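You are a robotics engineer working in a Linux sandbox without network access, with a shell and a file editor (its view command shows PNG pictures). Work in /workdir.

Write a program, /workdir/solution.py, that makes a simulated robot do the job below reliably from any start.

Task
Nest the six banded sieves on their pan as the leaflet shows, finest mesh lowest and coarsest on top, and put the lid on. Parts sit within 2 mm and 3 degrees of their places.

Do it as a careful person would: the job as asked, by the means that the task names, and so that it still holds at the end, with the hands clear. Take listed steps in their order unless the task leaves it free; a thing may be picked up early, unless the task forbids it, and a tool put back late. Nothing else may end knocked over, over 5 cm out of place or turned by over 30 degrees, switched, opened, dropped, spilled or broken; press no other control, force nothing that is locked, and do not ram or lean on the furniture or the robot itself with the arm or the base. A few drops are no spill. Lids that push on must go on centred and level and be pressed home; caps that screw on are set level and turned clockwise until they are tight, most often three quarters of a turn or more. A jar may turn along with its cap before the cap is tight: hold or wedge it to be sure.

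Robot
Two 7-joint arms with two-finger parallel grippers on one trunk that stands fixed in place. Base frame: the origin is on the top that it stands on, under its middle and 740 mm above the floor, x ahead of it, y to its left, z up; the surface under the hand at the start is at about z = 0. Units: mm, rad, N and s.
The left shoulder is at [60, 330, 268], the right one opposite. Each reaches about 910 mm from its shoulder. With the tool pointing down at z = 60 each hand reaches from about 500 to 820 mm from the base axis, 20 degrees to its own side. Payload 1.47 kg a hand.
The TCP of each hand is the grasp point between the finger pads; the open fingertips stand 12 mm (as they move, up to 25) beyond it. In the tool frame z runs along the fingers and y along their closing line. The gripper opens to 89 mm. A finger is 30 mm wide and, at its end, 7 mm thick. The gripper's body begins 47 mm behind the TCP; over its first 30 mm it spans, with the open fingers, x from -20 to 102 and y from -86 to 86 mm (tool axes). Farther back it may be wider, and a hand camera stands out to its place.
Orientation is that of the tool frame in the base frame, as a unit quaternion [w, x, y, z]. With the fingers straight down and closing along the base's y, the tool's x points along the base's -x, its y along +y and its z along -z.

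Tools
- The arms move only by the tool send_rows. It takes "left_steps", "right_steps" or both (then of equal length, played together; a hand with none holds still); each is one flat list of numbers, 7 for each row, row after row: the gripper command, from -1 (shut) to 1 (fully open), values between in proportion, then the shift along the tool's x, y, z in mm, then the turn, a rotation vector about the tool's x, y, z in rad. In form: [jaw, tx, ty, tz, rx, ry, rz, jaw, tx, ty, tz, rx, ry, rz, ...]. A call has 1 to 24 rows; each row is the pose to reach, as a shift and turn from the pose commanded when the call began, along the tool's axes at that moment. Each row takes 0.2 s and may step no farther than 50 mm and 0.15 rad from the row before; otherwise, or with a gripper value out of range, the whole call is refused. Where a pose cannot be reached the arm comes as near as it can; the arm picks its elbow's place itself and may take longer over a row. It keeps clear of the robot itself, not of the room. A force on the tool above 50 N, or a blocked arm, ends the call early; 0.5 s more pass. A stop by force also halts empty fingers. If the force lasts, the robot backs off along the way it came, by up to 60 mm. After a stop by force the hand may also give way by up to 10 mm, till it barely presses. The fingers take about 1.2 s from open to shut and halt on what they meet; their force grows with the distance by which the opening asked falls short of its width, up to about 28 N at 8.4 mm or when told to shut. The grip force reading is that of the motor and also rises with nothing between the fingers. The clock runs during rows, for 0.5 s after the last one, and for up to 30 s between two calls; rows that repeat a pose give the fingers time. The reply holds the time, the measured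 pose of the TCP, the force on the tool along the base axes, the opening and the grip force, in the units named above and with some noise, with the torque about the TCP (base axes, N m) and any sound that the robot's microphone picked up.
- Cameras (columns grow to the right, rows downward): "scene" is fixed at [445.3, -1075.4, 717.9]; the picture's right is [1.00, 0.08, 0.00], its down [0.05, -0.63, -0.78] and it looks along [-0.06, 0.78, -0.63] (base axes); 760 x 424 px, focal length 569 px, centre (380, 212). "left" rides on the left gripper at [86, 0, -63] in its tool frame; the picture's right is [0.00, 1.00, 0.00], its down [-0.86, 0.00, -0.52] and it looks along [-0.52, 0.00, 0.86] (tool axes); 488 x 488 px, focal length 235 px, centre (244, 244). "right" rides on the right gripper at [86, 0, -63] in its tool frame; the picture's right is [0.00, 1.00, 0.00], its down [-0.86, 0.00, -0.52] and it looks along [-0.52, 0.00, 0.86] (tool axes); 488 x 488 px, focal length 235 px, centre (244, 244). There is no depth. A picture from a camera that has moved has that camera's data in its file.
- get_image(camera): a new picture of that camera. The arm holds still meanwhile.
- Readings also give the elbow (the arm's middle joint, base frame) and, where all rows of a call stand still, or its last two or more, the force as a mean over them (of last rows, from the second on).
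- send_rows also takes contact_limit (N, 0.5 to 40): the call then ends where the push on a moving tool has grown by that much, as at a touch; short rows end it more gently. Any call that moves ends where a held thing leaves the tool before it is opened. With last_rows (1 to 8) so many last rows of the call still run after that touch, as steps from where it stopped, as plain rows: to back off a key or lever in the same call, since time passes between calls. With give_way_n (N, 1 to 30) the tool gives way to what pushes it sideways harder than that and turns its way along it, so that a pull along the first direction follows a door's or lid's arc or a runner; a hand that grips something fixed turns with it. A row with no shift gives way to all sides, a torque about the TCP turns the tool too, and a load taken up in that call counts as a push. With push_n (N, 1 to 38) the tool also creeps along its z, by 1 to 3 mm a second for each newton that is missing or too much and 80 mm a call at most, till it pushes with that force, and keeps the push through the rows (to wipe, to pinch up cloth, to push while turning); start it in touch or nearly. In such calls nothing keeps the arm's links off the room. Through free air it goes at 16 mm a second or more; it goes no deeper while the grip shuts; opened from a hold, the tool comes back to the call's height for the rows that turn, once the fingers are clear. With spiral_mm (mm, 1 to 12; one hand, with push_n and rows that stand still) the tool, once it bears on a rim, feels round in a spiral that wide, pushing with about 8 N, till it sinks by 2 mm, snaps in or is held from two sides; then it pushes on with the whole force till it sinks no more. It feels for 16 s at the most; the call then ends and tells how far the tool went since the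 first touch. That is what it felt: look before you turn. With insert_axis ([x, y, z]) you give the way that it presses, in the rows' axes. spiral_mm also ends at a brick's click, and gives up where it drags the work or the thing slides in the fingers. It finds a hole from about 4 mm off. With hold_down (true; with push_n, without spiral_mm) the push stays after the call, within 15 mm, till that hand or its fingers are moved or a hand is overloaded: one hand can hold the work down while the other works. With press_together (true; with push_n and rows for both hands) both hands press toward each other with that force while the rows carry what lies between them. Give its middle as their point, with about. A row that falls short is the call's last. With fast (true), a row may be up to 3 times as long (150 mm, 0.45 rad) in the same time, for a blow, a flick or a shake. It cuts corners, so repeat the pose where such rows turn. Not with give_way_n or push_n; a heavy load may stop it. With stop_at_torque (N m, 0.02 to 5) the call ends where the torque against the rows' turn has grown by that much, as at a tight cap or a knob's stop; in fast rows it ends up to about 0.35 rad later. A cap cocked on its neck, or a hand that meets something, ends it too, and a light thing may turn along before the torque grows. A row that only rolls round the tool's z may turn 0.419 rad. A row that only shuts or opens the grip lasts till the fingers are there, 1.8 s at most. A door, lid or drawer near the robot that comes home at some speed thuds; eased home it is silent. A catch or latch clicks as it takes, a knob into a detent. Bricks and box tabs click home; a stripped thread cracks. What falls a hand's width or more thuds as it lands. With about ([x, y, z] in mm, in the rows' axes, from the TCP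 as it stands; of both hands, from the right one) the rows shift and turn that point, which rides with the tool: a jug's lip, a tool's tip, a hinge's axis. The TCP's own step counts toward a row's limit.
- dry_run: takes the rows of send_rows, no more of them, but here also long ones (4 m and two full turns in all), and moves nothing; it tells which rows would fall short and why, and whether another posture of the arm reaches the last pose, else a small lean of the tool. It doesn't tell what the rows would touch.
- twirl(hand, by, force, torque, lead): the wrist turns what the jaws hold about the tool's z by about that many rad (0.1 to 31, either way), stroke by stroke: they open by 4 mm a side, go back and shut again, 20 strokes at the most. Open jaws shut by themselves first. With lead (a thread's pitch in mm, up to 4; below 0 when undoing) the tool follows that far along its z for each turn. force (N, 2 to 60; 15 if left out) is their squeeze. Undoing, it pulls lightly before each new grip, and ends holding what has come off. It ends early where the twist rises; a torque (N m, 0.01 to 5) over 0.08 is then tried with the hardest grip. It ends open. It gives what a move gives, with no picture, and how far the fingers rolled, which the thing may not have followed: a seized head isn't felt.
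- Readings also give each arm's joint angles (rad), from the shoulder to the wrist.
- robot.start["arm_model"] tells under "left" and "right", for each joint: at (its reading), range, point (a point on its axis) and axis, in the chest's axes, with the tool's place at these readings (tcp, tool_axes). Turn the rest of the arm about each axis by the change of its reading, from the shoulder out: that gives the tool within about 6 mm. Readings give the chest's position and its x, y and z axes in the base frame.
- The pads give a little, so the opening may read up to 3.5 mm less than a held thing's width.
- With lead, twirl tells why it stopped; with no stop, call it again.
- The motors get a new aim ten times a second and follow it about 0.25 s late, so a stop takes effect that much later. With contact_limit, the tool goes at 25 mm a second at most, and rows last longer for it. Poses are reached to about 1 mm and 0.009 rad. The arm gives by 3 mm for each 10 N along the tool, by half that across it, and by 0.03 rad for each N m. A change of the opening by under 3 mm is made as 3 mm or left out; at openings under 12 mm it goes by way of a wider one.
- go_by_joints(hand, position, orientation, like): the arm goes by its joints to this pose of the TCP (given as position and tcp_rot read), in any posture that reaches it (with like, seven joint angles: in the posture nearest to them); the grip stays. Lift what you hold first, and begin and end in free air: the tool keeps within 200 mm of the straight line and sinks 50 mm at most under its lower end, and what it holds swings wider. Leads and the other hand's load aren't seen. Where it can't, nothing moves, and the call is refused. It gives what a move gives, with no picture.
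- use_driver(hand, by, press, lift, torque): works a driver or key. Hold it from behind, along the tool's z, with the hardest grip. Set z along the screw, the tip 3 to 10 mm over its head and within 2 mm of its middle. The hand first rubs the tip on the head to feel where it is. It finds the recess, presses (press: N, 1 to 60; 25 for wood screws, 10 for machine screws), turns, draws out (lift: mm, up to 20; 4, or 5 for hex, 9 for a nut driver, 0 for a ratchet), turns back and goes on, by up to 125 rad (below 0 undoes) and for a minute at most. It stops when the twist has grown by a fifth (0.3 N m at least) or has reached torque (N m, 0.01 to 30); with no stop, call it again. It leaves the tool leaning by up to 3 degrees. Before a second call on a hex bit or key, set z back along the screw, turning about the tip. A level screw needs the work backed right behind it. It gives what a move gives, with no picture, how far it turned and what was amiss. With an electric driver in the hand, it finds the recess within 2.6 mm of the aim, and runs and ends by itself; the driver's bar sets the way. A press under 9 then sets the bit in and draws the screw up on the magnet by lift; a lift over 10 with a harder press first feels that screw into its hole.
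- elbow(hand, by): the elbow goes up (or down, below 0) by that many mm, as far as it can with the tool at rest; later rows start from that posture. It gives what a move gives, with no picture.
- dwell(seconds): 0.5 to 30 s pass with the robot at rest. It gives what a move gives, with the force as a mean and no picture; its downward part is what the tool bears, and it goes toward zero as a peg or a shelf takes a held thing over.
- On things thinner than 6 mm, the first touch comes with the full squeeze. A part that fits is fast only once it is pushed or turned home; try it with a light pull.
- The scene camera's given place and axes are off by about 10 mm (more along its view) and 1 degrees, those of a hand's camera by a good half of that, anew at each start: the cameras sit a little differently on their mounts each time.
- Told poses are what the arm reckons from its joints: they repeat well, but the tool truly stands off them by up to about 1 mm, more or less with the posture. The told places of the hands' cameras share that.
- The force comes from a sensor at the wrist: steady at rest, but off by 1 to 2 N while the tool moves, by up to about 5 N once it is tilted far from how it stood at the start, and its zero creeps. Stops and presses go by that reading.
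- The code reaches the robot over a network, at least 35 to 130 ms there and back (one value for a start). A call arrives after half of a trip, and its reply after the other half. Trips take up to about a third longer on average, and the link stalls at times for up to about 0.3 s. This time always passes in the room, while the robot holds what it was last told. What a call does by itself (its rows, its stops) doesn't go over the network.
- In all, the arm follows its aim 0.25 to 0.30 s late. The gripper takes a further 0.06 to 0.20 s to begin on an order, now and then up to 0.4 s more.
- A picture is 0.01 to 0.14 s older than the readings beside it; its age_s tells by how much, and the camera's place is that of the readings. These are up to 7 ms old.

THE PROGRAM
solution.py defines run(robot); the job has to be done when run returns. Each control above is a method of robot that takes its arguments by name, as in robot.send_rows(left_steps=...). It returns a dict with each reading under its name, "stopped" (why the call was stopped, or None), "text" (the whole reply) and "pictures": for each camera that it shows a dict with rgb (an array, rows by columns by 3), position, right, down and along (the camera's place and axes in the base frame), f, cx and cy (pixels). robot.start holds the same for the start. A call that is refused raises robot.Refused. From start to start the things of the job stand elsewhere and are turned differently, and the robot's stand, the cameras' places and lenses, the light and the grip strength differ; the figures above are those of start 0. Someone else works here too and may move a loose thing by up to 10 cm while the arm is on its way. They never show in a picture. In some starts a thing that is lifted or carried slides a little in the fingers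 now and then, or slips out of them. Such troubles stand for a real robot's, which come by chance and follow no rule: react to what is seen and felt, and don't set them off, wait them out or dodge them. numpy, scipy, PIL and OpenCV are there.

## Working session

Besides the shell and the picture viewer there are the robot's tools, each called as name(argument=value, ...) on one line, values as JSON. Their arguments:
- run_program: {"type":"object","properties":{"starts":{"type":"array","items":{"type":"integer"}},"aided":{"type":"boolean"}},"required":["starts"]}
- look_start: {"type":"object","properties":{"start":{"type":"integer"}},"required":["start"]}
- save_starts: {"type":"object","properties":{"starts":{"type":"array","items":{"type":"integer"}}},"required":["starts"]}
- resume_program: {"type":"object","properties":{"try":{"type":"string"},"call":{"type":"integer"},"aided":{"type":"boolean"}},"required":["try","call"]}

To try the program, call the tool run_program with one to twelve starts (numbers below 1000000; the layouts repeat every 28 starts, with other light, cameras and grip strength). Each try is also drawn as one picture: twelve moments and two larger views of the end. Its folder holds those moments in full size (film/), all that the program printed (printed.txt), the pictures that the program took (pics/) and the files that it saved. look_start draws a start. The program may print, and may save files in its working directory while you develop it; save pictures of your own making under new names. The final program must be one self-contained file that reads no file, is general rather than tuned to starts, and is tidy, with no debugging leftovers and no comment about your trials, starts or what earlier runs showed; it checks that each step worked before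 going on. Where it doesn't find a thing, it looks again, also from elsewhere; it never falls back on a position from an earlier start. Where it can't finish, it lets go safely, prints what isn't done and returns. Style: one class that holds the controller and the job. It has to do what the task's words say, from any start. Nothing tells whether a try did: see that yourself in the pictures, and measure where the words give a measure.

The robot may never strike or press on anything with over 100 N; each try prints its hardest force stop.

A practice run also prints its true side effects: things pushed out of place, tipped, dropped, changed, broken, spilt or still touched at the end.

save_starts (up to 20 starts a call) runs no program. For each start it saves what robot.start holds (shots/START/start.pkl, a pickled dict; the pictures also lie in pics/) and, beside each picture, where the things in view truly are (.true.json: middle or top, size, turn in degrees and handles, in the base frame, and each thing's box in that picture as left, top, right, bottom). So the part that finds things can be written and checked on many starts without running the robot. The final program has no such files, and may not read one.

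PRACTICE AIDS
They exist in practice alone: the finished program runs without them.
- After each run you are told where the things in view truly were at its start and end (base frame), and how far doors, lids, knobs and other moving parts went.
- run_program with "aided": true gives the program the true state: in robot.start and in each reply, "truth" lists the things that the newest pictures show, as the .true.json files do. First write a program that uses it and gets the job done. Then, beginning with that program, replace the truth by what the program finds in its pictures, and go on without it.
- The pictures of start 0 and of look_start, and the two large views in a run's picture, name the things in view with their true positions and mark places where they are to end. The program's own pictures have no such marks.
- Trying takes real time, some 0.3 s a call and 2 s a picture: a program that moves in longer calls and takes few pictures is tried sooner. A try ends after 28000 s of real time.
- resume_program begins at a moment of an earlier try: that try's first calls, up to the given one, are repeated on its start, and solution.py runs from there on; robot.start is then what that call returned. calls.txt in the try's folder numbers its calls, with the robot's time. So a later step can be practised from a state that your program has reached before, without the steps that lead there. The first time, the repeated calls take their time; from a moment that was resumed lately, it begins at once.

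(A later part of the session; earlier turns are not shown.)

View /workdir/m1.png

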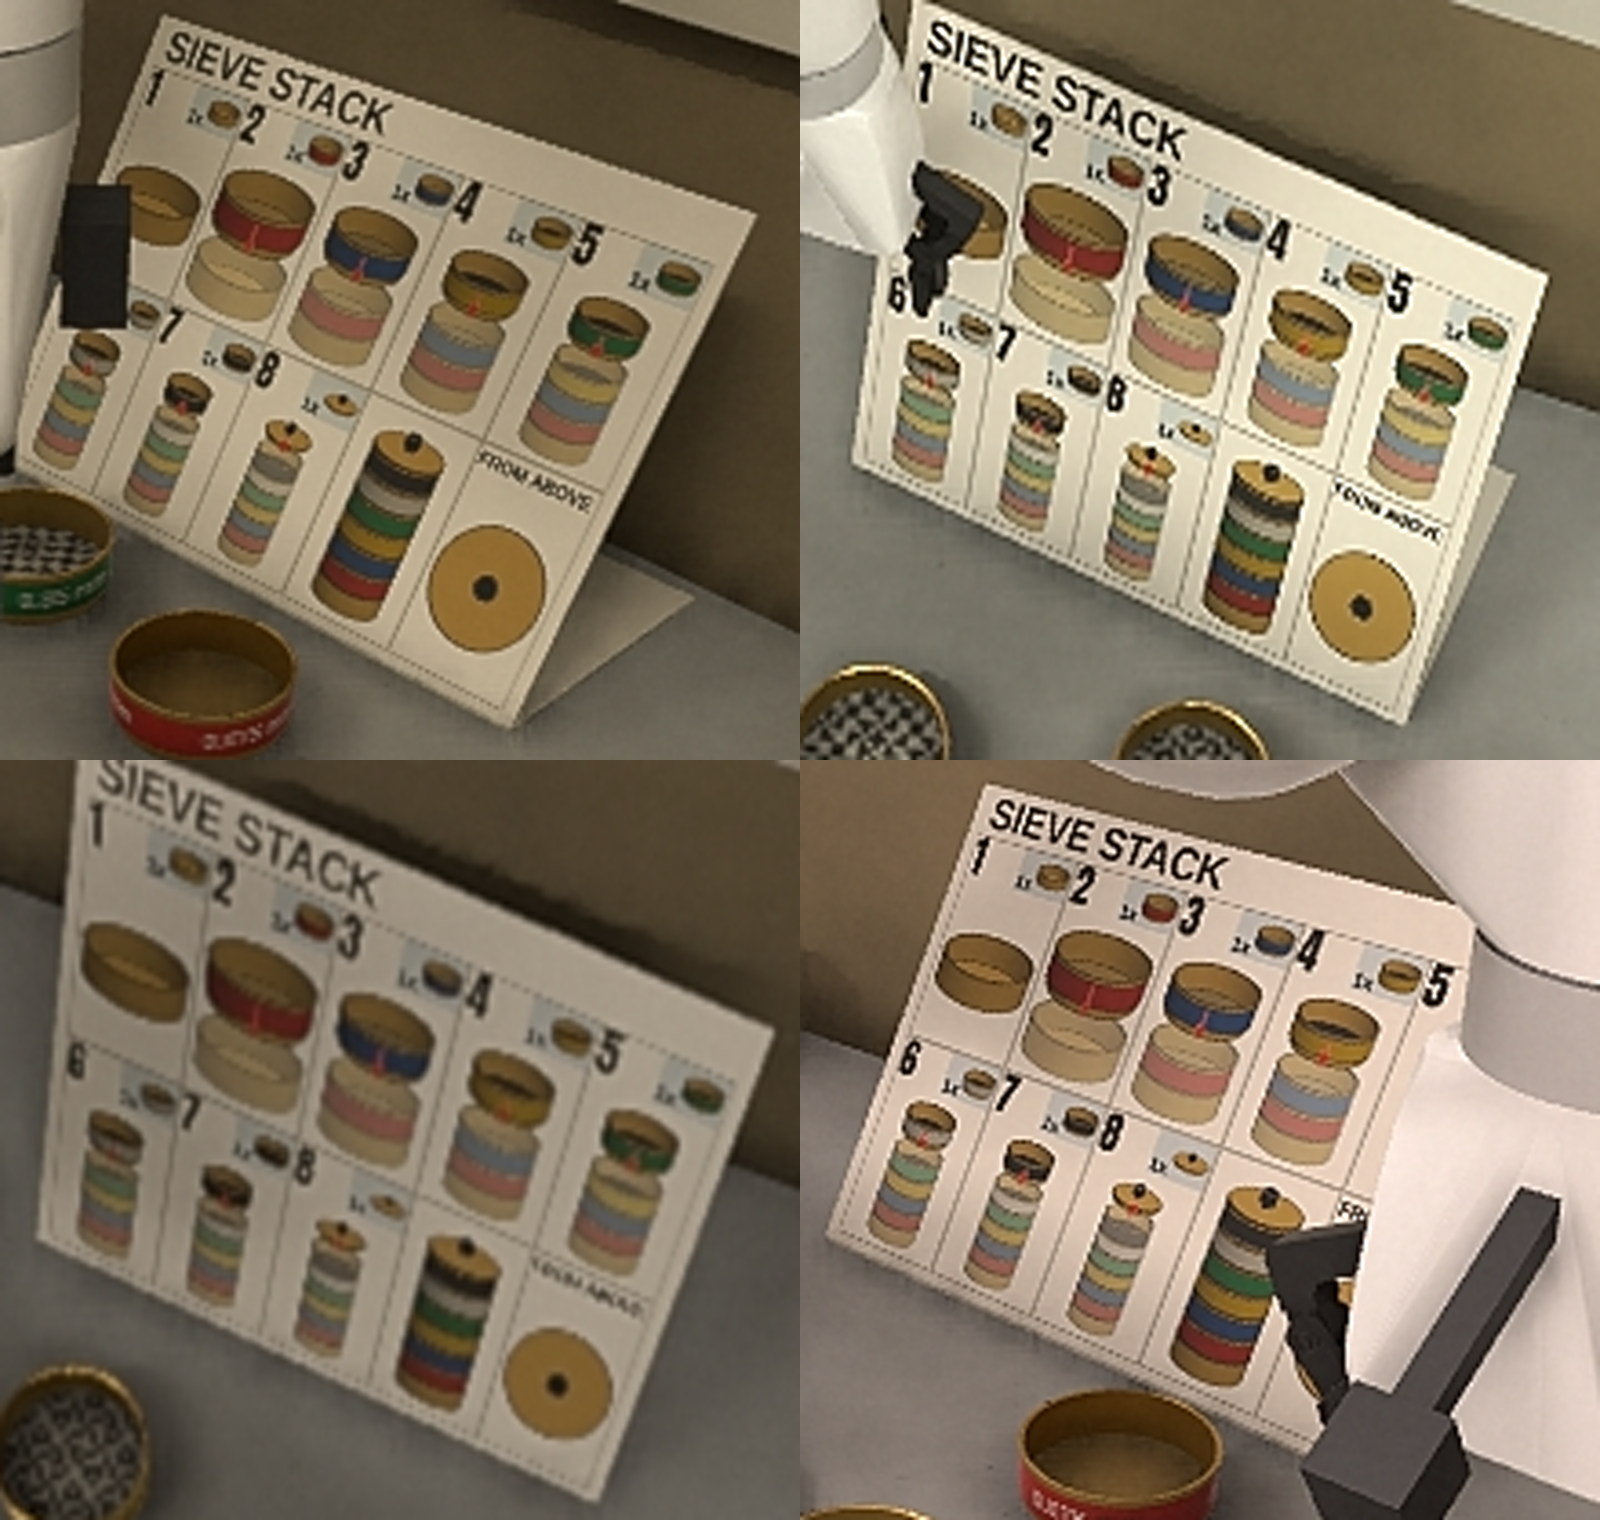

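View /workdir/m2.png

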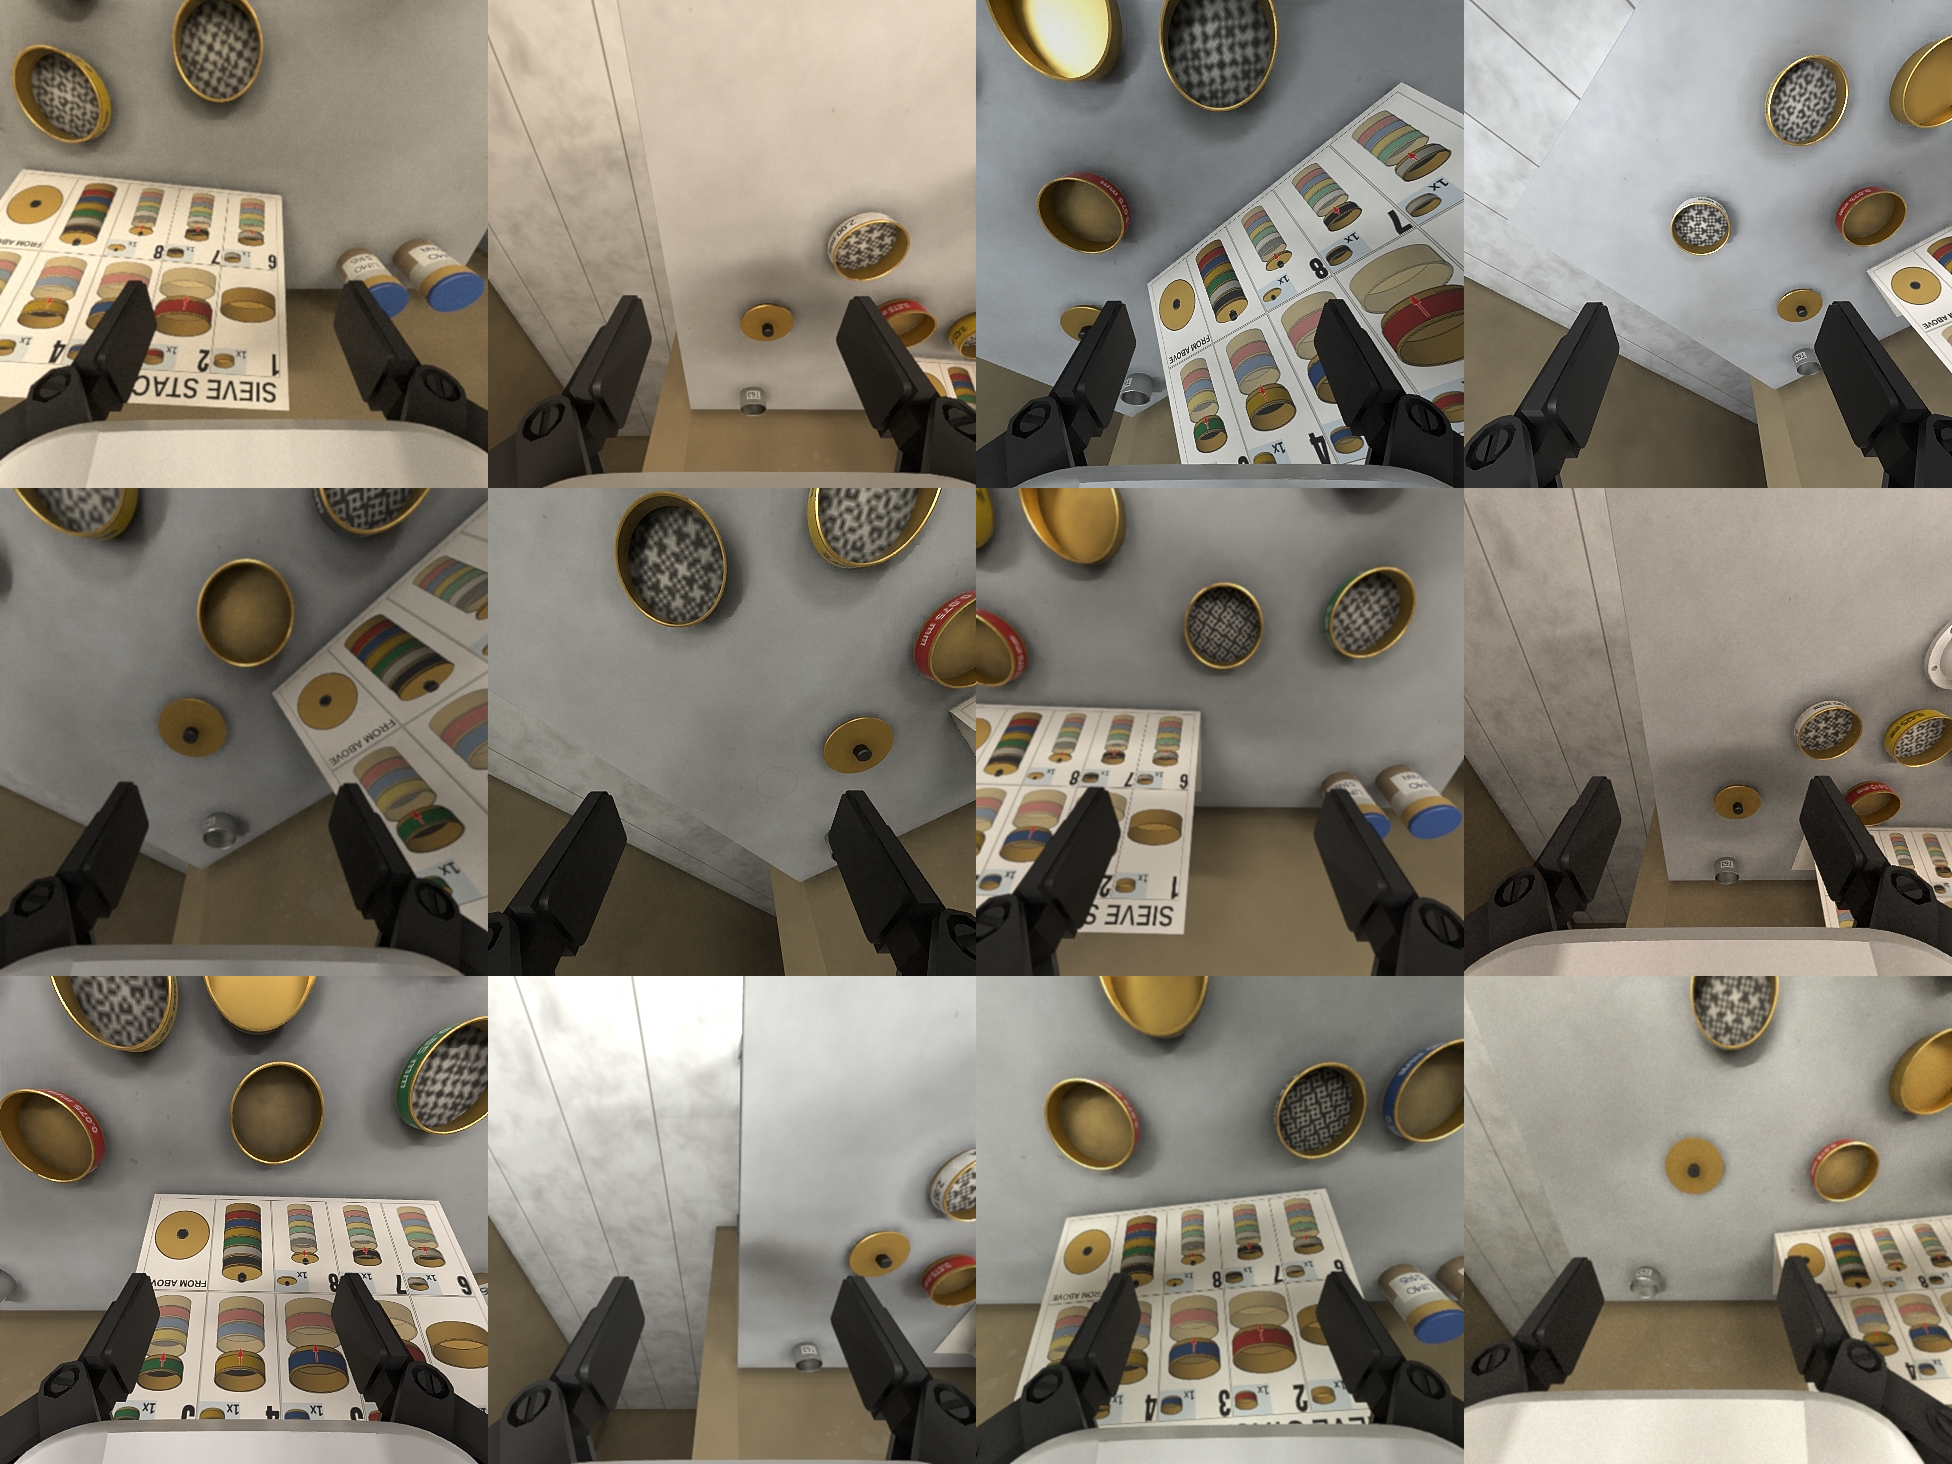

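look_start(start=3)

```text
time_s: 0.0
left_position: [459.9, -53.7, 254.6]
left_tcp_rot: [0.0, 0.0, 1.0, 0.0]
left_contact_force: [0.0, 0.0, 0.0]
left_torque: [0.0, 0.0, 0.0]
left_opening: 88.7
left_grip_force: 0.0
left_joint angles: [0.778, 0.271, -0.016, 1.621, 0.003, 1.25, -2.379]
left_elbow: [152.2, 240.0, 536.1]
right_position: [433.5, -330.4, 254.6]
right_tcp_rot: [0.0, 0.001, 1.0, 0.0]
right_contact_force: [0.0, 0.0, 0.0]
right_torque: [0.0, 0.0, 0.0]
right_opening: 88.7
right_grip_force: 0.2
right_joint angles: [-1.033, -0.564, 0.862, 2.285, 0.438, 1.276, 2.754]
right_elbow: [29.0, -199.9, 534.0]
chest position: [0.1, 0.0, 268.2]
chest axes: [[1.0, 0.0, 0.0], [0.0, 1.0, 0.0], [0.0, 0.0, 1.0]]
pictures: runs/002_start3/pics/000_scene.png, runs/002_start3/pics/000_right.png, runs/002_start3/pics/000_left.png
```

View /workdir/runs/002_start3/pics/000_scene.png

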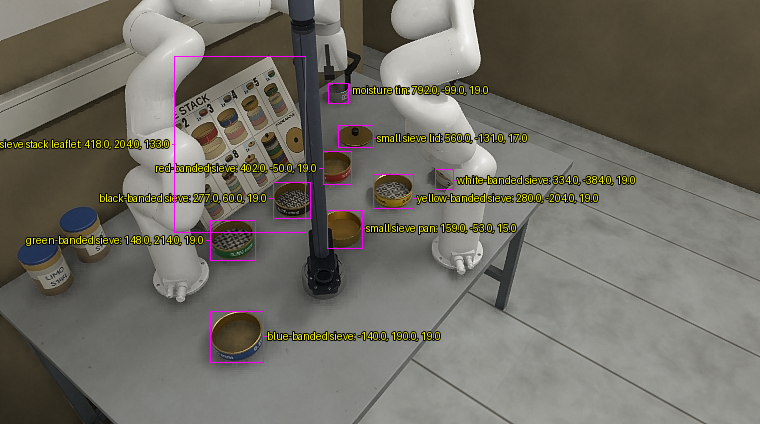

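```bash
cd /workdir; ls -R runs | head -30; python3 -c "
import pickle,json,numpy as np,cv2
for i in [0,1,2,3,4,5,6,7,9,10,11,12,13]:
    s=pickle.load(open(f'shots/{i}/start.pkl','rb'))
    for c in ['left','right']:
        p=s['pictures'][c]
        print(i,c,np.round(p['position']-np.array(s[c+'_position']),1),p['right'],p['along'],p['f'],p['cx'],p['cy'],p['rgb'].shape, s[c+'_tcp_rot'], s[c+'_joint angles'])
"
```

```text
runs:
002_start3

runs/002_start3:
pics

runs/002_start3/pics:
000_left.json
000_left.png
000_right.json
000_right.png
000_scene.json
000_scene.png
0 left [-86.7   0.   63. ] [-1.1e-03  1.0e+00 -8.0e-04] [ 5.166e-01 -1.000e-04 -8.563e-01] 235.3 244.0 244.0 (488, 488, 3) [0.0, 0.0, 1.0, 0.0] [0.819, 0.079, 0.04, 1.651, -0.003, 1.412, -2.281]
0 right [-86.2  -1.2  62.6] [-0.0014  1.     -0.0014] [ 5.167e-01 -4.000e-04 -8.562e-01] 235.3 244.0 244.0 (488, 488, 3) [0.0, 0.0, 1.0, 0.0] [-1.025, -0.52, 0.513, 2.173, 0.248, 1.436, 2.538]
1 left [-87.5   0.   62.5] [6.e-04 1.e+00 6.e-04] [ 5.166e-01  2.000e-04 -8.563e-01] 235.3 244.0 244.0 (488, 488, 3) [-0.001, 0.0, 1.0, 0.0] [0.438, 0.164, 0.288, 1.585, -0.047, 1.4, -2.412]
1 right [-86.2  -1.6  62.9] [-0.0014  1.      0.0031] [ 0.5161  0.0033 -0.8565] 235.3 244.0 244.0 (488, 488, 3) [-0.001, -0.001, 1.0, 0.001] [-1.559, -0.25, 0.009, 2.217, 0.002, 1.176, 1.59]
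2 left [-86.5   0.2  63.1] [-3.e-04  1.e+00 -9.e-04] [ 5.180e-01 -6.000e-04 -8.554e-01] 235.3 244.0 244.0 (488, 488, 3) [0.0, -0.001, 1.0, 0.0] [0.644, 0.26, 0.126, 1.672, -0.035, 1.211, -2.363]
2 right [-86.1  -1.4  62.6] [-6.e-04  1.e+00 -5.e-04] [ 5.174e-01 -1.000e-04 -8.558e-01] 235.3 244.0 244.0 (488, 488, 3) [0.0, -0.001, 1.0, 0.0] [-1.166, -0.387, 0.555, 2.016, 0.202, 1.463, 2.475]
3 left [-86.8   0.   63.4] [-9.e-04  1.e+00 -6.e-04] [ 0.5166  0.     -0.8562] 235.3 244.0 244.0 (488, 488, 3) [0.0, 0.0, 1.0, 0.0] [0.778, 0.271, -0.016, 1.621, 0.003, 1.25, -2.379]
3 right [-86.   -1.2  62.9] [ 9.e-04  1.e+00 -8.e-04] [ 0.5161 -0.0011 -0.8565] 235.3 244.0 244.0 (488, 488, 3) [0.0, 0.001, 1.0, 0.0] [-1.033, -0.564, 0.862, 2.285, 0.438, 1.276, 2.754]
4 left [-86.6   0.5  63.1] [ 8.0e-04  1.0e+00 -2.9e-03] [ 0.5175 -0.0029 -0.8557] 235.3 244.0 244.0 (488, 488, 3) [0.0, 0.0, 1.0, -0.001] [0.756, 0.038, 0.08, 1.738, -0.002, 1.363, -2.306]
4 right [-86.   -1.3  62.9] [ 9.e-04  1.e+00 -9.e-04] [ 0.5173 -0.0012 -0.8558] 235.3 244.0 244.0 (488, 488, 3) [0.0, 0.0, 1.0, 0.0] [-1.391, -0.269, -0.14, 2.091, -0.038, 1.319, 1.625]
5 left [-86.5   0.1  63.3] [7.e-04 1.e+00 9.e-04] [ 5.167e-01  4.000e-04 -8.561e-01] 235.3 244.0 244.0 (488, 488, 3) [0.0, 0.0, 1.0, 0.0] [0.696, 0.293, 0.098, 1.602, -0.03, 1.248, -2.342]
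5 right [-86.   -1.2  62.5] [-0.e+00  1.e+00 -4.e-04] [ 5.160e-01 -3.000e-04 -8.565e-01] 235.3 244.0 244.0 (488, 488, 3) [0.0, 0.0, 1.0, -0.001] [-1.239, -0.26, -0.009, 2.175, -0.003, 1.225, 1.894]
6 left [-86.5   0.1  63.3] [-0.e+00  1.e+00  1.e-04] [ 5.172e-01  1.000e-04 -8.559e-01] 235.3 244.0 244.0 (488, 488, 3) [0.0, 0.0, 1.0, 0.0] [0.782, 0.332, 0.031, 1.482, -0.01, 1.328, -2.327]
6 right [-86.   -1.4  62.5] [0.     1.     0.0018] [ 0.5179  0.0016 -0.8555] 235.3 244.0 244.0 (488, 488, 3) [0.0, 0.0, 1.0, 0.0] [-1.042, -0.522, 0.41, 2.14, 0.201, 1.491, 2.443]
7 left [-86.6   0.1  63. ] [7.e-04 1.e+00 3.e-04] [ 5.167e-01 -2.000e-04 -8.562e-01] 235.3 244.0 244.0 (488, 488, 3) [0.0, 0.0, 1.0, 0.0] [0.756, 0.054, 0.089, 1.813, -0.005, 1.274, -2.295]
7 right [-86.1  -1.5  62.7] [-1.e-04  1.e+00 -4.e-04] [ 5.169e-01 -3.000e-04 -8.561e-01] 235.3 244.0 244.0 (488, 488, 3) [0.0, 0.0, 1.0, 0.0] [-1.389, -0.271, -0.14, 2.053, -0.038, 1.358, 1.627]
9 left [-86.3   0.1  63.1] [-1.2e-03  1.0e+00  2.0e-04] [ 5.174e-01  8.000e-04 -8.558e-01] 235.3 244.0 244.0 (488, 488, 3) [0.0, 0.0, 1.0, 0.0] [0.489, 0.155, 0.222, 1.674, -0.035, 1.316, -2.424]
9 right [-86.   -1.3  62.7] [-9.e-04  1.e+00  5.e-04] [ 0.5168  0.0009 -0.8561] 235.3 244.0 244.0 (488, 488, 3) [0.0, 0.0, 1.0, 0.0] [-1.255, -0.401, 0.731, 2.124, 0.272, 1.332, 2.512]
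10 left [-86.5   0.4  63. ] [-0.0012  1.      0.0022] [ 0.5164  0.0025 -0.8563] 235.3 244.0 244.0 (488, 488, 3) [0.0, 0.0, 1.0, 0.0] [0.532, 0.185, 0.199, 1.669, -0.038, 1.292, -2.403]
10 right [-86.3  -1.4  62.3] [-0.0016  1.      0.0029] [ 0.5179  0.0034 -0.8554] 235.3 244.0 244.0 (488, 488, 3) [0.001, 0.0, 1.0, 0.0] [-0.991, -0.679, 0.389, 2.436, 0.248, 1.353, 2.405]
11 left [-86.6   0.3  63.1] [ 5.e-04  1.e+00 -6.e-04] [ 5.174e-01 -8.000e-04 -8.557e-01] 235.3 244.0 244.0 (488, 488, 3) [0.0, 0.0, 1.0, 0.0] [0.393, 0.328, 0.337, 1.415, -0.108, 1.415, -2.412]
11 right [-86.5  -1.   62.4] [1.1e-03 1.0e+00 3.0e-04] [ 5.185e-01 -3.000e-04 -8.551e-01] 235.3 244.0 244.0 (488, 488, 3) [0.001, 0.001, 1.0, 0.001] [-1.07, -0.393, 0.496, 2.114, 0.188, 1.379, 2.499]
12 left [-86.5   0.2  63.1] [-2.0e-04  1.0e+00  1.2e-03] [ 0.5167  0.0012 -0.8562] 235.3 244.0 244.0 (488, 488, 3) [0.0, 0.0, 1.0, 0.0] [0.3, 0.38, 0.396, 1.503, -0.15, 1.288, -2.428]
12 right [-86.2  -1.4  62.5] [-4.0e-04  1.0e+00  1.8e-03] [ 0.5167  0.0018 -0.8561] 235.3 244.0 244.0 (488, 488, 3) [0.0, 0.0, 1.0, 0.0] [-1.098, -0.723, 0.555, 2.466, 0.367, 1.333, 2.389]
13 left [-86.5   0.1  62.9] [-0.0014  1.     -0.0014] [ 5.186e-01 -5.000e-04 -8.551e-01] 235.3 244.0 244.0 (488, 488, 3) [0.0, 0.0, 1.0, 0.0] [0.738, 0.347, 0.093, 1.536, -0.033, 1.26, -2.306]
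13 right [-86.2  -1.3  62.7] [-1.e-03  1.e+00 -7.e-04] [ 5.182e-01 -1.000e-04 -8.553e-01] 235.3 244.0 244.0 (488, 488, 3) [0.0, 0.0, 1.0, 0.0] [-1.484, -0.257, -0.061, 2.183, -0.016, 1.213, 1.606]
```

```bash
mkdir -p /workdir/dev; cd /workdir; cat > dev/base.py <<'EOF'
import numpy as np, cv2, time, pickle
from scipy.spatial.transform import Rotation as Rot
np.set_printoptions(precision=2, suppress=True, linewidth=160)
def quat(q): return Rot.from_quat([q[1],q[2],q[3],q[0]]).as_matrix()
def down(yaw, pitch=0.0):
    return Rot.from_euler('z',yaw).as_matrix()@np.diag([-1.,1,-1])@Rot.from_euler('y',pitch).as_matrix()
class B:
    def __init__(s, robot):
        s.r=robot; s.last=robot.start; s.jaw={'left':1.,'right':1.}; s.log=[]
    def pose(s,h): return np.array(s.last[h+'_position'],float), quat(s.last[h+'_tcp_rot'])
    def show(s,h,tag=''):
        l=s.last
        print(tag,h,'t',l['time_s'],'p',l[h+'_position'],'q',l[h+'_tcp_rot'],'F',l[h+'_contact_force'],'T',l[h+'_torque'],'open',l[h+'_opening'],l[h+'_grip_force'],'J',l[h+'_joint angles'],'stop',l['stopped'],list(l.get('pictures',{}).keys()))
    def move(s,h,p,R=None,step=30,jaw=None,**kw):
        if jaw is not None: s.jaw[h]=jaw
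        p0,R0=s.pose(h)
        if R is None: R=R0
        d=R0.T@(np.array(p,float)-p0); w=Rot.from_matrix(R0.T@R).as_rotvec()
        n=int(max(1,np.ceil(np.linalg.norm(d)/step),np.ceil(np.linalg.norm(w)/0.14)))
        if n>24:
            s.move(h,p0+R0@d/2,R0@Rot.from_rotvec(w/2).as_matrix(),step,**kw); return s.move(h,p,R,step,**kw)
        rows=[]
        for i in range(1,n+1): rows+=[s.jaw[h],*(d*i/n),*(w*i/n)]
        s.last=s.r.send_rows(**{h+'_steps':[float(x) for x in rows]},**kw)
        s.show(h,'move')
        return s.last
    def grip(s,h,jaw):
        s.jaw[h]=jaw
        s.last=s.r.send_rows(**{h+'_steps':[jaw,0,0,0,0,0,0]*2}); s.show(h,'grip')
    def pic(s,c):
        s.last=s.r.get_image(camera=c); return s.last['pictures'][c]
    def truth(s,name,rep=None):
        for t in (rep or s.last)['truth']:
            if name in t['name']: return t
EOF
cat > dev/e1.py <<'EOF'
def run(robot):
    b=B(robot)
    print(robot.start['truth'])
    print([a for a in dir(robot) if not a.startswith('_')])
    h='right'
    red=np.array([496.,-139]); pan=np.array([301.,-194])
    t=time.time()
    r=b.move(h,[450,-330,200]); print(r['text']); print(r.keys(), time.time()-t)
    print(r.get('truth'))
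    t=time.time(); b.pic(h); print(b.last['text'],time.time()-t)
    print(robot.dry_run(right_steps=[1,0,0,100,0,0,0, 1,-600,0,100,0,0,0]))
    print(robot.dry_run(right_steps=[1,400,300,100,0,0,0]))
    # side view of the red sieve
    b.move(h,[496,-230,120],down(np.pi/2,0))
    b.pic(h)
    b.move(h,[496,-205,60],down(np.pi/2,-0.5))
    b.pic(h)
    b.move(h,[496,-230,120],down(np.pi/2,0))
    b.move(h,[496,-139-51,120],down(0),jaw=-0.3)
    b.pic(h)
    b.move(h,[496,-139-51,60],down(0))
    b.pic(h)
    b.move(h,[496,-139-51,35],down(0),step=5,contact_limit=5)
    b.pic(h)
    b.grip(h,-1)
    b.pic(h)
    b.move(h,[496,-139-51,100],down(0),step=10)
    b.pic(h)
    b.last=robot.dwell(seconds=1); b.show(h)
    print(b.last.get('truth'))
    b.move(h,[440,-250,330],down(0),step=20)
    b.move('left',[380,-20,330],down(-np.pi/2,0))
    b.move('left',[420,-70,260],down(-np.pi/2,-1.1))
    b.pic('left')
    b.pic(h)
    b.pic('scene')
    print(b.last.get('truth'))
EOF
cat dev/base.py dev/e1.py > solution.py
```

```text
(no output)
```

run_program(starts=[0], aided=true)

```text
start 0: the program crashed; ended at 2 s after 4 calls; force stops 0; side effects: none; picture: runs/003_start0/film.png
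truly, at the start (base frame, mm): red-banded sieve middle [496.0, -139.0, 19.0], turned -85.0 degrees; blue-banded sieve middle [112.0, 80.0, 19.0], turned 132.0 degrees; yellow-banded sieve middle [270.0, -344.0, 19.0], turned 49.0 degrees; green-banded sieve middle [392.0, -9.0, 19.0], turned 32.0 degrees; white-banded sieve middle [392.0, -559.0, 19.0], turned 40.0 degrees; black-banded sieve middle [166.0, -76.0, 19.0], turned -73.0 degrees; small sieve lid middle [678.0, -406.0, 17.0], turned 113.0 degrees; sieve stack leaflet middle [581.0, 65.0, 133.0], turned -43.0 degrees; small sieve pan middle [301.0, -194.0, 15.0], turned -45.0 degrees
truly, at the end (base frame, mm): red-banded sieve middle [496.0, -139.0, 19.0], turned -85.0 degrees; blue-banded sieve middle [112.0, 80.0, 19.0], turned 132.0 degrees; yellow-banded sieve middle [270.0, -344.0, 19.0], turned 49.0 degrees; green-banded sieve middle [392.0, -9.0, 19.0], turned 32.0 degrees; white-banded sieve middle [392.0, -559.0, 19.0], turned 40.0 degrees; black-banded sieve middle [166.0, -76.0, 19.0], turned -73.0 degrees; small sieve lid middle [678.0, -406.0, 17.0], turned 113.0 degrees; small sieve pan middle [301.0, -194.0, 15.0], turned -45.0 degrees; sieve stack leaflet middle [581.0, 65.0, 133.0], turned -43.0 degrees
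would fall short: row 1 (row 1: joint 2, 7 at its end (1 is at the shoulder); short by 163.0 mm and 0.0 rad; no clear posture reaches the last pose from here; it does with the tool turned by [0.192, 0.192, 0.0] rad about the base axes)', 'right hand would fall short': 'row 1 (row 1: joint 2, 7 at its end (1 is at the shoulder); short by 163.0 mm and 0.0 rad; no clear posture reaches the last pose from here; it does with the tool turned by [0.192, 0.192, 0.0] rad about the base axes)', 'truth': [{'name': 'red-banded sieve', 'centre': [496.0, -139.0, 19.0], 'size': [105.0, 105.0, 38.0], 'yaw': -85.0, 'tilt': 0, 'foot_top_z': [0.0, 38.0]}, {'name': 'blue-banded sieve', 'centre': [112.0, 80.0, 19.0], 'size': [105.0, 105.0, 38.0], 'yaw': 132.0, 'tilt': 0, 'foot_top_z': [0.0, 38.0]}, {'name': 'yellow-banded sieve', 'centre': [270.0, -344.0, 19.0], 'size': [105.0, 105.0, 38.0], 'yaw': 49.0, 'tilt': 0, 'foot_top_z': [0.0, 38.0]}, {'name': 'green-banded sieve', 'centre': [392.0, -9.0, 19.0], 'size': [105.0, 105.0, 38.0], 'yaw': 32.0, 'tilt': 0, 'foot_top_z': [0.0, 38.0]}, {'name': 'white-banded sieve', 'centre': [392.0, -559.0, 19.0], 'size': [105.0, 105.0, 38.0], 'yaw': 40.0, 'tilt': 0, 'foot_top_z': [0.0, 38.0]}, {'name': 'black-banded sieve', 'centre': [166.0, -76.0, 19.0], 'size': [105.0, 105.0, 38.0], 'yaw': -73.0, 'tilt': 0, 'foot_top_z': [0.0, 38.0]}, {'name': 'small sieve lid', 'centre': [678.0, -406.0, 17.0], 'size': [105.0, 105.0, 33.0], 'yaw': 113.0, 'tilt': 0, 'foot_top_z': [0.0, 33.0]}, {'name': 'small sieve pan', 'centre': [301.0, -194.0, 15.0], 'size': [105.0, 105.0, 30.0], 'yaw': -45.0, 'tilt': 0, 'foot_top_z': [0.0, 30.0]}, {'name': 'sieve stack leaflet', 'centre': [581.0, 65.0, 133.0], 'size': [420.0, 193.0, 265.0], 'yaw': -43.0, 'tilt': 0, 'foot_top_z': [0.0, 265.0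]}], 'pictures': {}}
Traceback (most recent call last):
  File "solution.py", line 48, in run
    b.move(h,[496,-230,120],down(np.pi/2,0))
    ~~~~~~^^^^^^^^^^^^^^^^^^^^^^^^^^^^^^^^^^
  File "solution.py", line 16, in move
    p0,R0=s.pose(h)
          ~~~~~~^^^
  File "solution.py", line 10, in pose
    def pose(s,h): return np.array(s.last[h+'_position'],float), quat(s.last[h+'_tcp_rot'])
                                   ~~~~~~^^^^^^^^^^^^^^^
KeyError: 'right_position'
```

```bash
cd /workdir; cat runs/003_start0/printed.txt | cut -c1-1200; ls runs/003_start0 runs/003_start0/pics; cat runs/003_start0/calls.txt | cut -c1-300
```

```text
[{'name': 'red-banded sieve', 'centre': [496.0, -139.0, 19.0], 'size': [105.0, 105.0, 38.0], 'yaw': -85.0, 'tilt': 0, 'foot_top_z': [0.0, 38.0]}, {'name': 'blue-banded sieve', 'centre': [112.0, 80.0, 19.0], 'size': [105.0, 105.0, 38.0], 'yaw': 132.0, 'tilt': 0, 'foot_top_z': [0.0, 38.0]}, {'name': 'yellow-banded sieve', 'centre': [270.0, -344.0, 19.0], 'size': [105.0, 105.0, 38.0], 'yaw': 49.0, 'tilt': 0, 'foot_top_z': [0.0, 38.0]}, {'name': 'green-banded sieve', 'centre': [392.0, -9.0, 19.0], 'size': [105.0, 105.0, 38.0], 'yaw': 32.0, 'tilt': 0, 'foot_top_z': [0.0, 38.0]}, {'name': 'white-banded sieve', 'centre': [392.0, -559.0, 19.0], 'size': [105.0, 105.0, 38.0], 'yaw': 40.0, 'tilt': 0, 'foot_top_z': [0.0, 38.0]}, {'name': 'black-banded sieve', 'centre': [166.0, -76.0, 19.0], 'size': [105.0, 105.0, 38.0], 'yaw': -73.0, 'tilt': 0, 'foot_top_z': [0.0, 38.0]}, {'name': 'small sieve lid', 'centre': [678.0, -406.0, 17.0], 'size': [105.0, 105.0, 33.0], 'yaw': 113.0, 'tilt': 0, 'foot_top_z': [0.0, 33.0]}, {'name': 'sieve stack leaflet', 'centre': [581.0, 65.0, 133.0], 'size': [420.0, 193.0, 265.0], 'yaw': -43.0, 'tilt': 0, 'foot_top_z':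 [0.0, 265.0]}, {'name': 'small sieve pan', 'centr
['Refused', 'start']
move right t 2.0 p [450.0, -329.7, 199.4] q [-0.001, 0.0, 1.0, 0.0] F [0.2, 0.0, -0.1] T [0.0, 0.04, 0.01] open 88.9 0.1 J [-0.956, -0.375, 0.89, 2.358, 0.332, 1.054, 2.871] stop None []
time_s: 2.0
left_position: [388.7, -49.3, 331.4]
left_tcp_rot: [0.0, 0.0, 1.0, 0.0]
left_contact_force: [0.1, 0.0, -0.1]
left_torque: [0.0, 0.01, 0.0]
left_opening: 88.9
left_grip_force: 0.0
left_joint angles: [0.819, 0.079, 0.04, 1.651, -0.003, 1.41, -2.281]
left_elbow: [109.9, 274.1, 555.9]
right_position: [450.0, -329.7, 199.4]
right_tcp_rot: [-0.001, 0.0, 1.0, 0.0]
right_contact_force: [0.2, 0.0, -0.1]
right_torque: [0.0, 0.04, 0.01]
right_opening: 88.9
right_grip_force: 0.1
right_joint angles: [-0.956, -0.375, 0.89, 2.358, 0.332, 1.054, 2.871]
right_elbow: [49.0, -243.9, 553.0]
right joints allow a turn about the tool's z of: [0.698, -6.109]
chest position: [-0.0, 0.1, 268.0]
chest axes: [[1.0, 0.0, 0.0], [0.0, 1.0, 0.0], [0.0, 0.0, 1.0]]
dict_keys(['stopped', 'text', 'time_s', 'left_position', 'left_tcp_rot', 'left_contact_force', 'left_torque', 'left_opening', 'left_grip_force', 'left_joint angles', 'left_elbow', 'right_position', 'right_tcp_rot', 'right_contact_force', 'right_torque', 'right_opening', 'right_grip_force', 'right_joint angles', 'right_elbow', "right joints allow a turn about the tool's z of", 'chest position', 'chest axes', 'truth', 'pictures']) 1.777085542678833
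[{'name': 'red-banded sieve', 'centre': [496.0, -139.0, 19.0], 'size': [105.0, 105.0, 38.0], 'yaw': -85.0, 'tilt': 0, 'foot_top_z': [0.0, 38.0]}, {'name': 'blue-banded sieve', 'centre': [112.0, 80.0, 19.0], 'size': [105.0, 105.0, 38.0], 'yaw': 132.0, 'tilt': 0, 'foot_top_z': [0.0, 38.0]}, {'name': 'yellow-banded sieve', 'centre': [270.0, -344.0, 19.0], 'size': [105.0, 105.0, 38.0], 'yaw': 49.0, 'tilt': 0, 'foot_top_z': [0.0, 38.0]}, {'name': 'green-banded sieve', 'centre': [392.0, -9.0, 19.0], 'size': [105.0, 105.0, 38.0], 'yaw': 32.0, 'tilt': 0, 'foot_top_z': [0.0, 38.0]}, {'name': 'white-banded sieve', 'centre': [392.0, -559.0, 19.0], 'size': [105.0, 105.0, 38.0], 'yaw': 40.0, 'tilt': 0, 'foot_top_z': [0.0, 38.0]}, {'name': 'black-banded sieve', 'centre': [166.0, -76.0, 19.0], 'size': [105.0, 105.0, 38.0], 'yaw': -73.0, 'tilt': 0, 'foot_top_z': [0.0, 38.0]}, {'name': 'small sieve lid', 'centre': [678.0, -406.0, 17.0], 'size': [105.0, 105.0, 33.0], 'yaw': 113.0, 'tilt': 0, 'foot_top_z': [0.0, 33.0]}, {'name': 'small sieve pan', 'centre': [301.0, -194.0, 15.0], 'size': [105.0, 105.0, 30.0], 'yaw': -45.0, 'tilt': 0, 'foot_top_z': [0.0, 30.0]}, {'name': 'sieve stack leaflet', 'centre
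taken 0.46524548530578613
{'stopped': None, 'text': 'right hand would fall short: row 2 (row 2: the arm is stretched; short by 270.0 mm and 0.0 rad; no clear posture reaches the last pose from here)', 'right hand would fall short': 'row 2 (row 2: the arm is stretched; short by 270.0 mm and 0.0 rad; no clear posture reaches the last pose from here)', 'truth': [{'name': 'red-banded sieve', 'centre': [496.0, -139.0, 19.0], 'size': [105.0, 105.0, 38.0], 'yaw': -85.0, 'tilt': 0, 'foot_top_z': [0.0, 38.0]}, {'name': 'blue-banded sieve', 'centre': [112.0, 80.0, 19.0], 'size': [105.0, 105.0, 38.0], 'yaw': 132.0, 'tilt': 0, 'foot_top_z': [0.0, 38.0]}, {'name': 'yellow-banded sieve', 'centre': [270.0, -344.0, 19.0], 'size': [105.0, 105.0, 38.0], 'yaw': 49.0, 'tilt': 0, 'foot_top_z': [0.0, 38.0]}, {'name': 'green-banded sieve', 'centre': [392.0, -9.0, 19.0], 'size': [105.0, 105.0, 38.0], 'yaw': 32.0, 'tilt': 0, 'foot_top_z': [0.0, 38.0]}, {'name': 'white-banded sieve', 'centre': [392.0, -559.0, 19.0], 'size': [105.0, 105.0, 38.0], 'yaw': 40.0, 'tilt': 0, 'foot_top_z': [0.0, 38.0]}, {'name': 'black-banded sieve', 'centre': [166.0, -76.0, 19.0], 'size': [105.0, 105.0, 38.0], 'yaw': -73.0, 'tilt': 0, 'foot_top_z': [0.0, 
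{'stopped': None, 'text': 'right hand would fall short: row 1 (row 1: joint 2, 7 at its end (1 is at the shoulder); short by 163.0 mm and 0.0 rad; no clear posture reaches the last pose from here; it does with the tool turned by [0.192, 0.192, 0.0] rad about the base axes)', 'right hand would fall short': 'row 1 (row 1: joint 2, 7 at its end (1 is at the shoulder); short by 163.0 mm and 0.0 rad; no clear posture reaches the last pose from here; it does with the tool turned by [0.192, 0.192, 0.0] rad about the base axes)', 'truth': [{'name': 'red-banded sieve', 'centre': [496.0, -139.0, 19.0], 'size': [105.0, 105.0, 38.0], 'yaw': -85.0, 'tilt': 0, 'foot_top_z': [0.0, 38.0]}, {'name': 'blue-banded sieve', 'centre': [112.0, 80.0, 19.0], 'size': [105.0, 105.0, 38.0], 'yaw': 132.0, 'tilt': 0, 'foot_top_z': [0.0, 38.0]}, {'name': 'yellow-banded sieve', 'centre': [270.0, -344.0, 19.0], 'size': [105.0, 105.0, 38.0], 'yaw': 49.0, 'tilt': 0, 'foot_top_z': [0.0, 38.0]}, {'name': 'green-banded sieve', 'centre': [392.0, -9.0, 19.0], 'size': [105.0, 105.0, 38.0], 'yaw': 32.0, 'tilt': 0, 'foot_top_z': [0.0, 38.0]}, {'name': 'white-banded sieve', 'centre': [392.0, -559.0, 19.0], 'size': [105.0, 10
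Traceback (most recent call last):
  File "solution.py", line 48, in run
    b.move(h,[496,-230,120],down(np.pi/2,0))
    ~~~~~~^^^^^^^^^^^^^^^^^^^^^^^^^^^^^^^^^^
  File "solution.py", line 16, in move
    p0,R0=s.pose(h)
          ~~~~~~^^^
  File "solution.py", line 10, in pose
    def pose(s,h): return np.array(s.last[h+'_position'],float), quat(s.last[h+'_tcp_rot'])
                                   ~~~~~~^^^^^^^^^^^^^^^
KeyError: 'right_position'
runs/003_start0:
calls.txt
film
film.png
pics
printed.txt
solution.py

runs/003_start0/pics:
000_left.json
000_left.png
000_right.json
000_right.png
000_scene.json
000_scene.png
002_right.json
002_right.png
1 2.0 s send_rows
2 2.0 s get_image
3 2.1 s dry_run
4 2.1 s dry_run
```

```bash
cd /workdir; python3 - <<'EOF'
s=open('dev/base.py').read()
s=s.replace("s.last=s.r.get_image(camera=c); return s.last['pictures'][c]","s.shot=s.r.get_image(camera=c); print('pic',c,[(t['name'][:6],t['centre'],t['tilt']) for t in s.shot.get('truth',[]) if 'red' in t['name'] or 'pan' in t['name']]); return s.shot['pictures'][c]")
open('dev/base.py','w').write(s)
EOF
cat > dev/e1.py <<'EOF'
def run(robot):
    b=B(robot)
    h='right'
    r=b.move(h,[450,-330,200])
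    b.pic(h); print(b.shot.keys())
    b.move(h,[496,-230,120],down(np.pi/2,0))
    b.pic(h)
    b.move(h,[496,-205,60],down(np.pi/2,0.7))
    b.pic(h)
    b.move(h,[496,-230,120],down(np.pi/2,0))
    b.move(h,[496,-139-51,120],down(0),jaw=-0.3)
    b.pic(h)
    b.move(h,[496,-139-51,70],down(0))
    b.pic(h)
    b.move(h,[496,-139-51,40],down(0),step=5,contact_limit=5)
    b.pic(h)
    b.grip(h,-1)
    b.pic(h)
    b.move(h,[496,-139-51,100],down(0),step=10)
    b.pic(h)
    b.last=robot.dwell(seconds=1); b.show(h)
    b.move(h,[420,-300,330],down(0),step=20)
    b.move('left',[380,-20,330],down(-np.pi/2,0))
    b.move('left',[400,-130,260],down(-np.pi/2,1.1))
    b.pic('left')
    b.pic(h)
    b.pic('scene')
    print(b.shot.get('truth'))
EOF
cat dev/base.py dev/e1.py > solution.py
python3 -c "
exec(open('dev/base.py').read())
print(down(0,0.7))"
```

```text
[[-0.76  0.   -0.64]
 [ 0.    1.    0.  ]
 [ 0.64  0.   -0.76]]
```

```bash
cd /workdir; sed -i 's/\[496,-205,60\],down(np.pi\/2,0.7)/[496,-205,70],down(np.pi\/2,-0.7)/; s/down(-np.pi\/2,1.1)/down(-np.pi\/2,-1.1)/' dev/e1.py; cat dev/base.py dev/e1.py > solution.py
```

```text
(no output)
```

run_program(starts=[0], aided=true)

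```text
start 0: the program ran to its end; ended at 31 s after 24 calls; force stops 0; side effects: ss sieve0 is still touched; picture: runs/004_start0/film.png
truly, at the start (base frame, mm): red-banded sieve middle [496.0, -139.0, 19.0], turned -85.0 degrees; blue-banded sieve middle [112.0, 80.0, 19.0], turned 132.0 degrees; yellow-banded sieve middle [270.0, -344.0, 19.0], turned 49.0 degrees; green-banded sieve middle [392.0, -9.0, 19.0], turned 32.0 degrees; white-banded sieve middle [392.0, -559.0, 19.0], turned 40.0 degrees; black-banded sieve middle [166.0, -76.0, 19.0], turned -73.0 degrees; small sieve lid middle [678.0, -406.0, 17.0], turned 113.0 degrees; sieve stack leaflet middle [581.0, 65.0, 133.0], turned -43.0 degrees; small sieve pan middle [301.0, -194.0, 15.0], turned -45.0 degrees
truly, at the end (base frame, mm): red-banded sieve middle [419.0, -251.0, 308.0], turned -86.0 degrees; blue-banded sieve middle [112.0, 80.0, 19.0], turned 132.0 degrees; yellow-banded sieve middle [270.0, -344.0, 19.0], turned 49.0 degrees; green-banded sieve middle [392.0, -9.0, 19.0], turned 32.0 degrees; white-banded sieve middle [392.0, -559.0, 19.0], turned 40.0 degrees; black-banded sieve middle [166.0, -76.0, 19.0], turned -73.0 degrees; small sieve lid middle [678.0, -406.0, 17.0], turned 113.0 degrees; sieve stack leaflet middle [581.0, 65.0, 133.0], turned -43.0 degrees; small sieve pan middle [301.0, -194.0, 15.0], turned -45.0 degrees
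[301.0, -194.0, 15.0], 0)]
 right t 21.0 p [496.3, -189.9, 100.8] q [-0.001, 0.0, 1.0, -0.003] F [0.5, -0.4, -1.3] T [0.0, 0.07, -0.01] open 4.7 26.2 J [1.578, 0.576, -1.337, 2.211, 0.717, 0.925, 2.939] stop None []
move right t 24.6 p [418.3, -300.4, 328.3] q [0.001, -0.001, 1.0, 0.001] F [0.3, -0.2, -1.4] T [-0.03, 0.04, 0.0] open 4.7 26.3 J [2.058, 0.705, -2.318, 2.119, 0.497, 1.548, 2.733] stop None []
move left t 29.2 p [379.4, -19.6, 330.6] q [0.002, 0.709, 0.705, -0.002] F [-0.1, 0.1, 0.2] T [-0.03, 0.01, -0.01] open 88.9 0.0 J [-0.197, 1.295, 2.168, 1.66, -1.19, 2.107, -3.063] stop None []
move left t 31.1 p [375.1, -47.5, 316.3] q [0.059, 0.704, 0.706, -0.055] F [0.2, 0.2, -0.2] T [-0.04, 0.04, -0.01] open 88.9 0.0 J [-0.239, 1.388, 2.176, 1.78, -1.248, 1.946, -3.025] stop stopped in row 3 (left hand): the arm was blocked (upper arm on something outside); the commanded pose is now the measured one []
pic left [('red-ba', [419.0, -251.0, 308.0], 0), ('small ', [301.0, -194.0, 15.0], 0)]
pic right [('red-ba', [419.0, -251.0, 308.0], 0), ('small ', [301.0, -194.0, 15.0], 0)]
pic scene [('red-ba', [419.0, -251.0, 308.0], 0), ('small ', [301.0, -194.0, 15.0], 0)]
[{'name': 'red-banded sieve', 'centre': [419.0, -251.0, 308.0], 'size': [105.0, 105.0, 38.0], 'yaw': -86.0, 'tilt': 0, 'foot_top_z': [289.0, 327.0]}, {'name': 'blue-banded sieve', 'centre': [112.0, 80.0, 19.0], 'size': [105.0, 105.0, 38.0], 'yaw': 132.0, 'tilt': 0, 'foot_top_z': [0.0, 38.0]}, {'name': 'yellow-banded sieve', 'centre': [270.0, -344.0, 19.0], 'size': [105.0, 105.0, 38.0], 'yaw': 49.0, 'tilt': 0, 'foot_top_z': [0.0, 38.0]}, {'name': 'green-banded sieve', 'centre': [392.0, -9.0, 19.0], 'size': [105.0, 105.0, 38.0], 'yaw': 32.0, 'tilt': 0, 'foot_top_z': [0.0, 38.0]}, {'name': 'white-banded sieve',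 'centre': [392.0, -559.0, 19.0], 'size': [105.0, 105.0, 38.0], 'yaw': 40.0, 'tilt': 0, 'foot_top_z': [0.0, 38.0]}, {'name': 'black-banded sieve', 'centre': [166.0, -76.0, 19.0], 'size': [105.0, 105.0, 38.0], 'yaw': -73.0, 'tilt': 0, 'foot_top_z': [0.0, 38.0]}, {'name': 'small sieve lid', 'centre': [678.0, -406.0, 17.0], 'size': [105.0, 105.0, 33.0], 'yaw': 113.0, 'tilt': 0, 'foot_top_z': [0.0, 33.0]}, {'name': 'sieve stack leaflet', 'centre': [581.0, 65.0, 133.0], 'size': [420.0, 193.0, 265.0], 'yaw': -43.0, 'tilt': 0, 'foot_top_z': [0.0, 265.0]}, {'name': 'small sieve pan', 'centre': [301.0, -194.0, 15.0], 'size': [105.0, 105.0, 30.0], 'yaw': -45.0, 'tilt': 0, 'foot_top_z': [0.0, 30.0]}]
```

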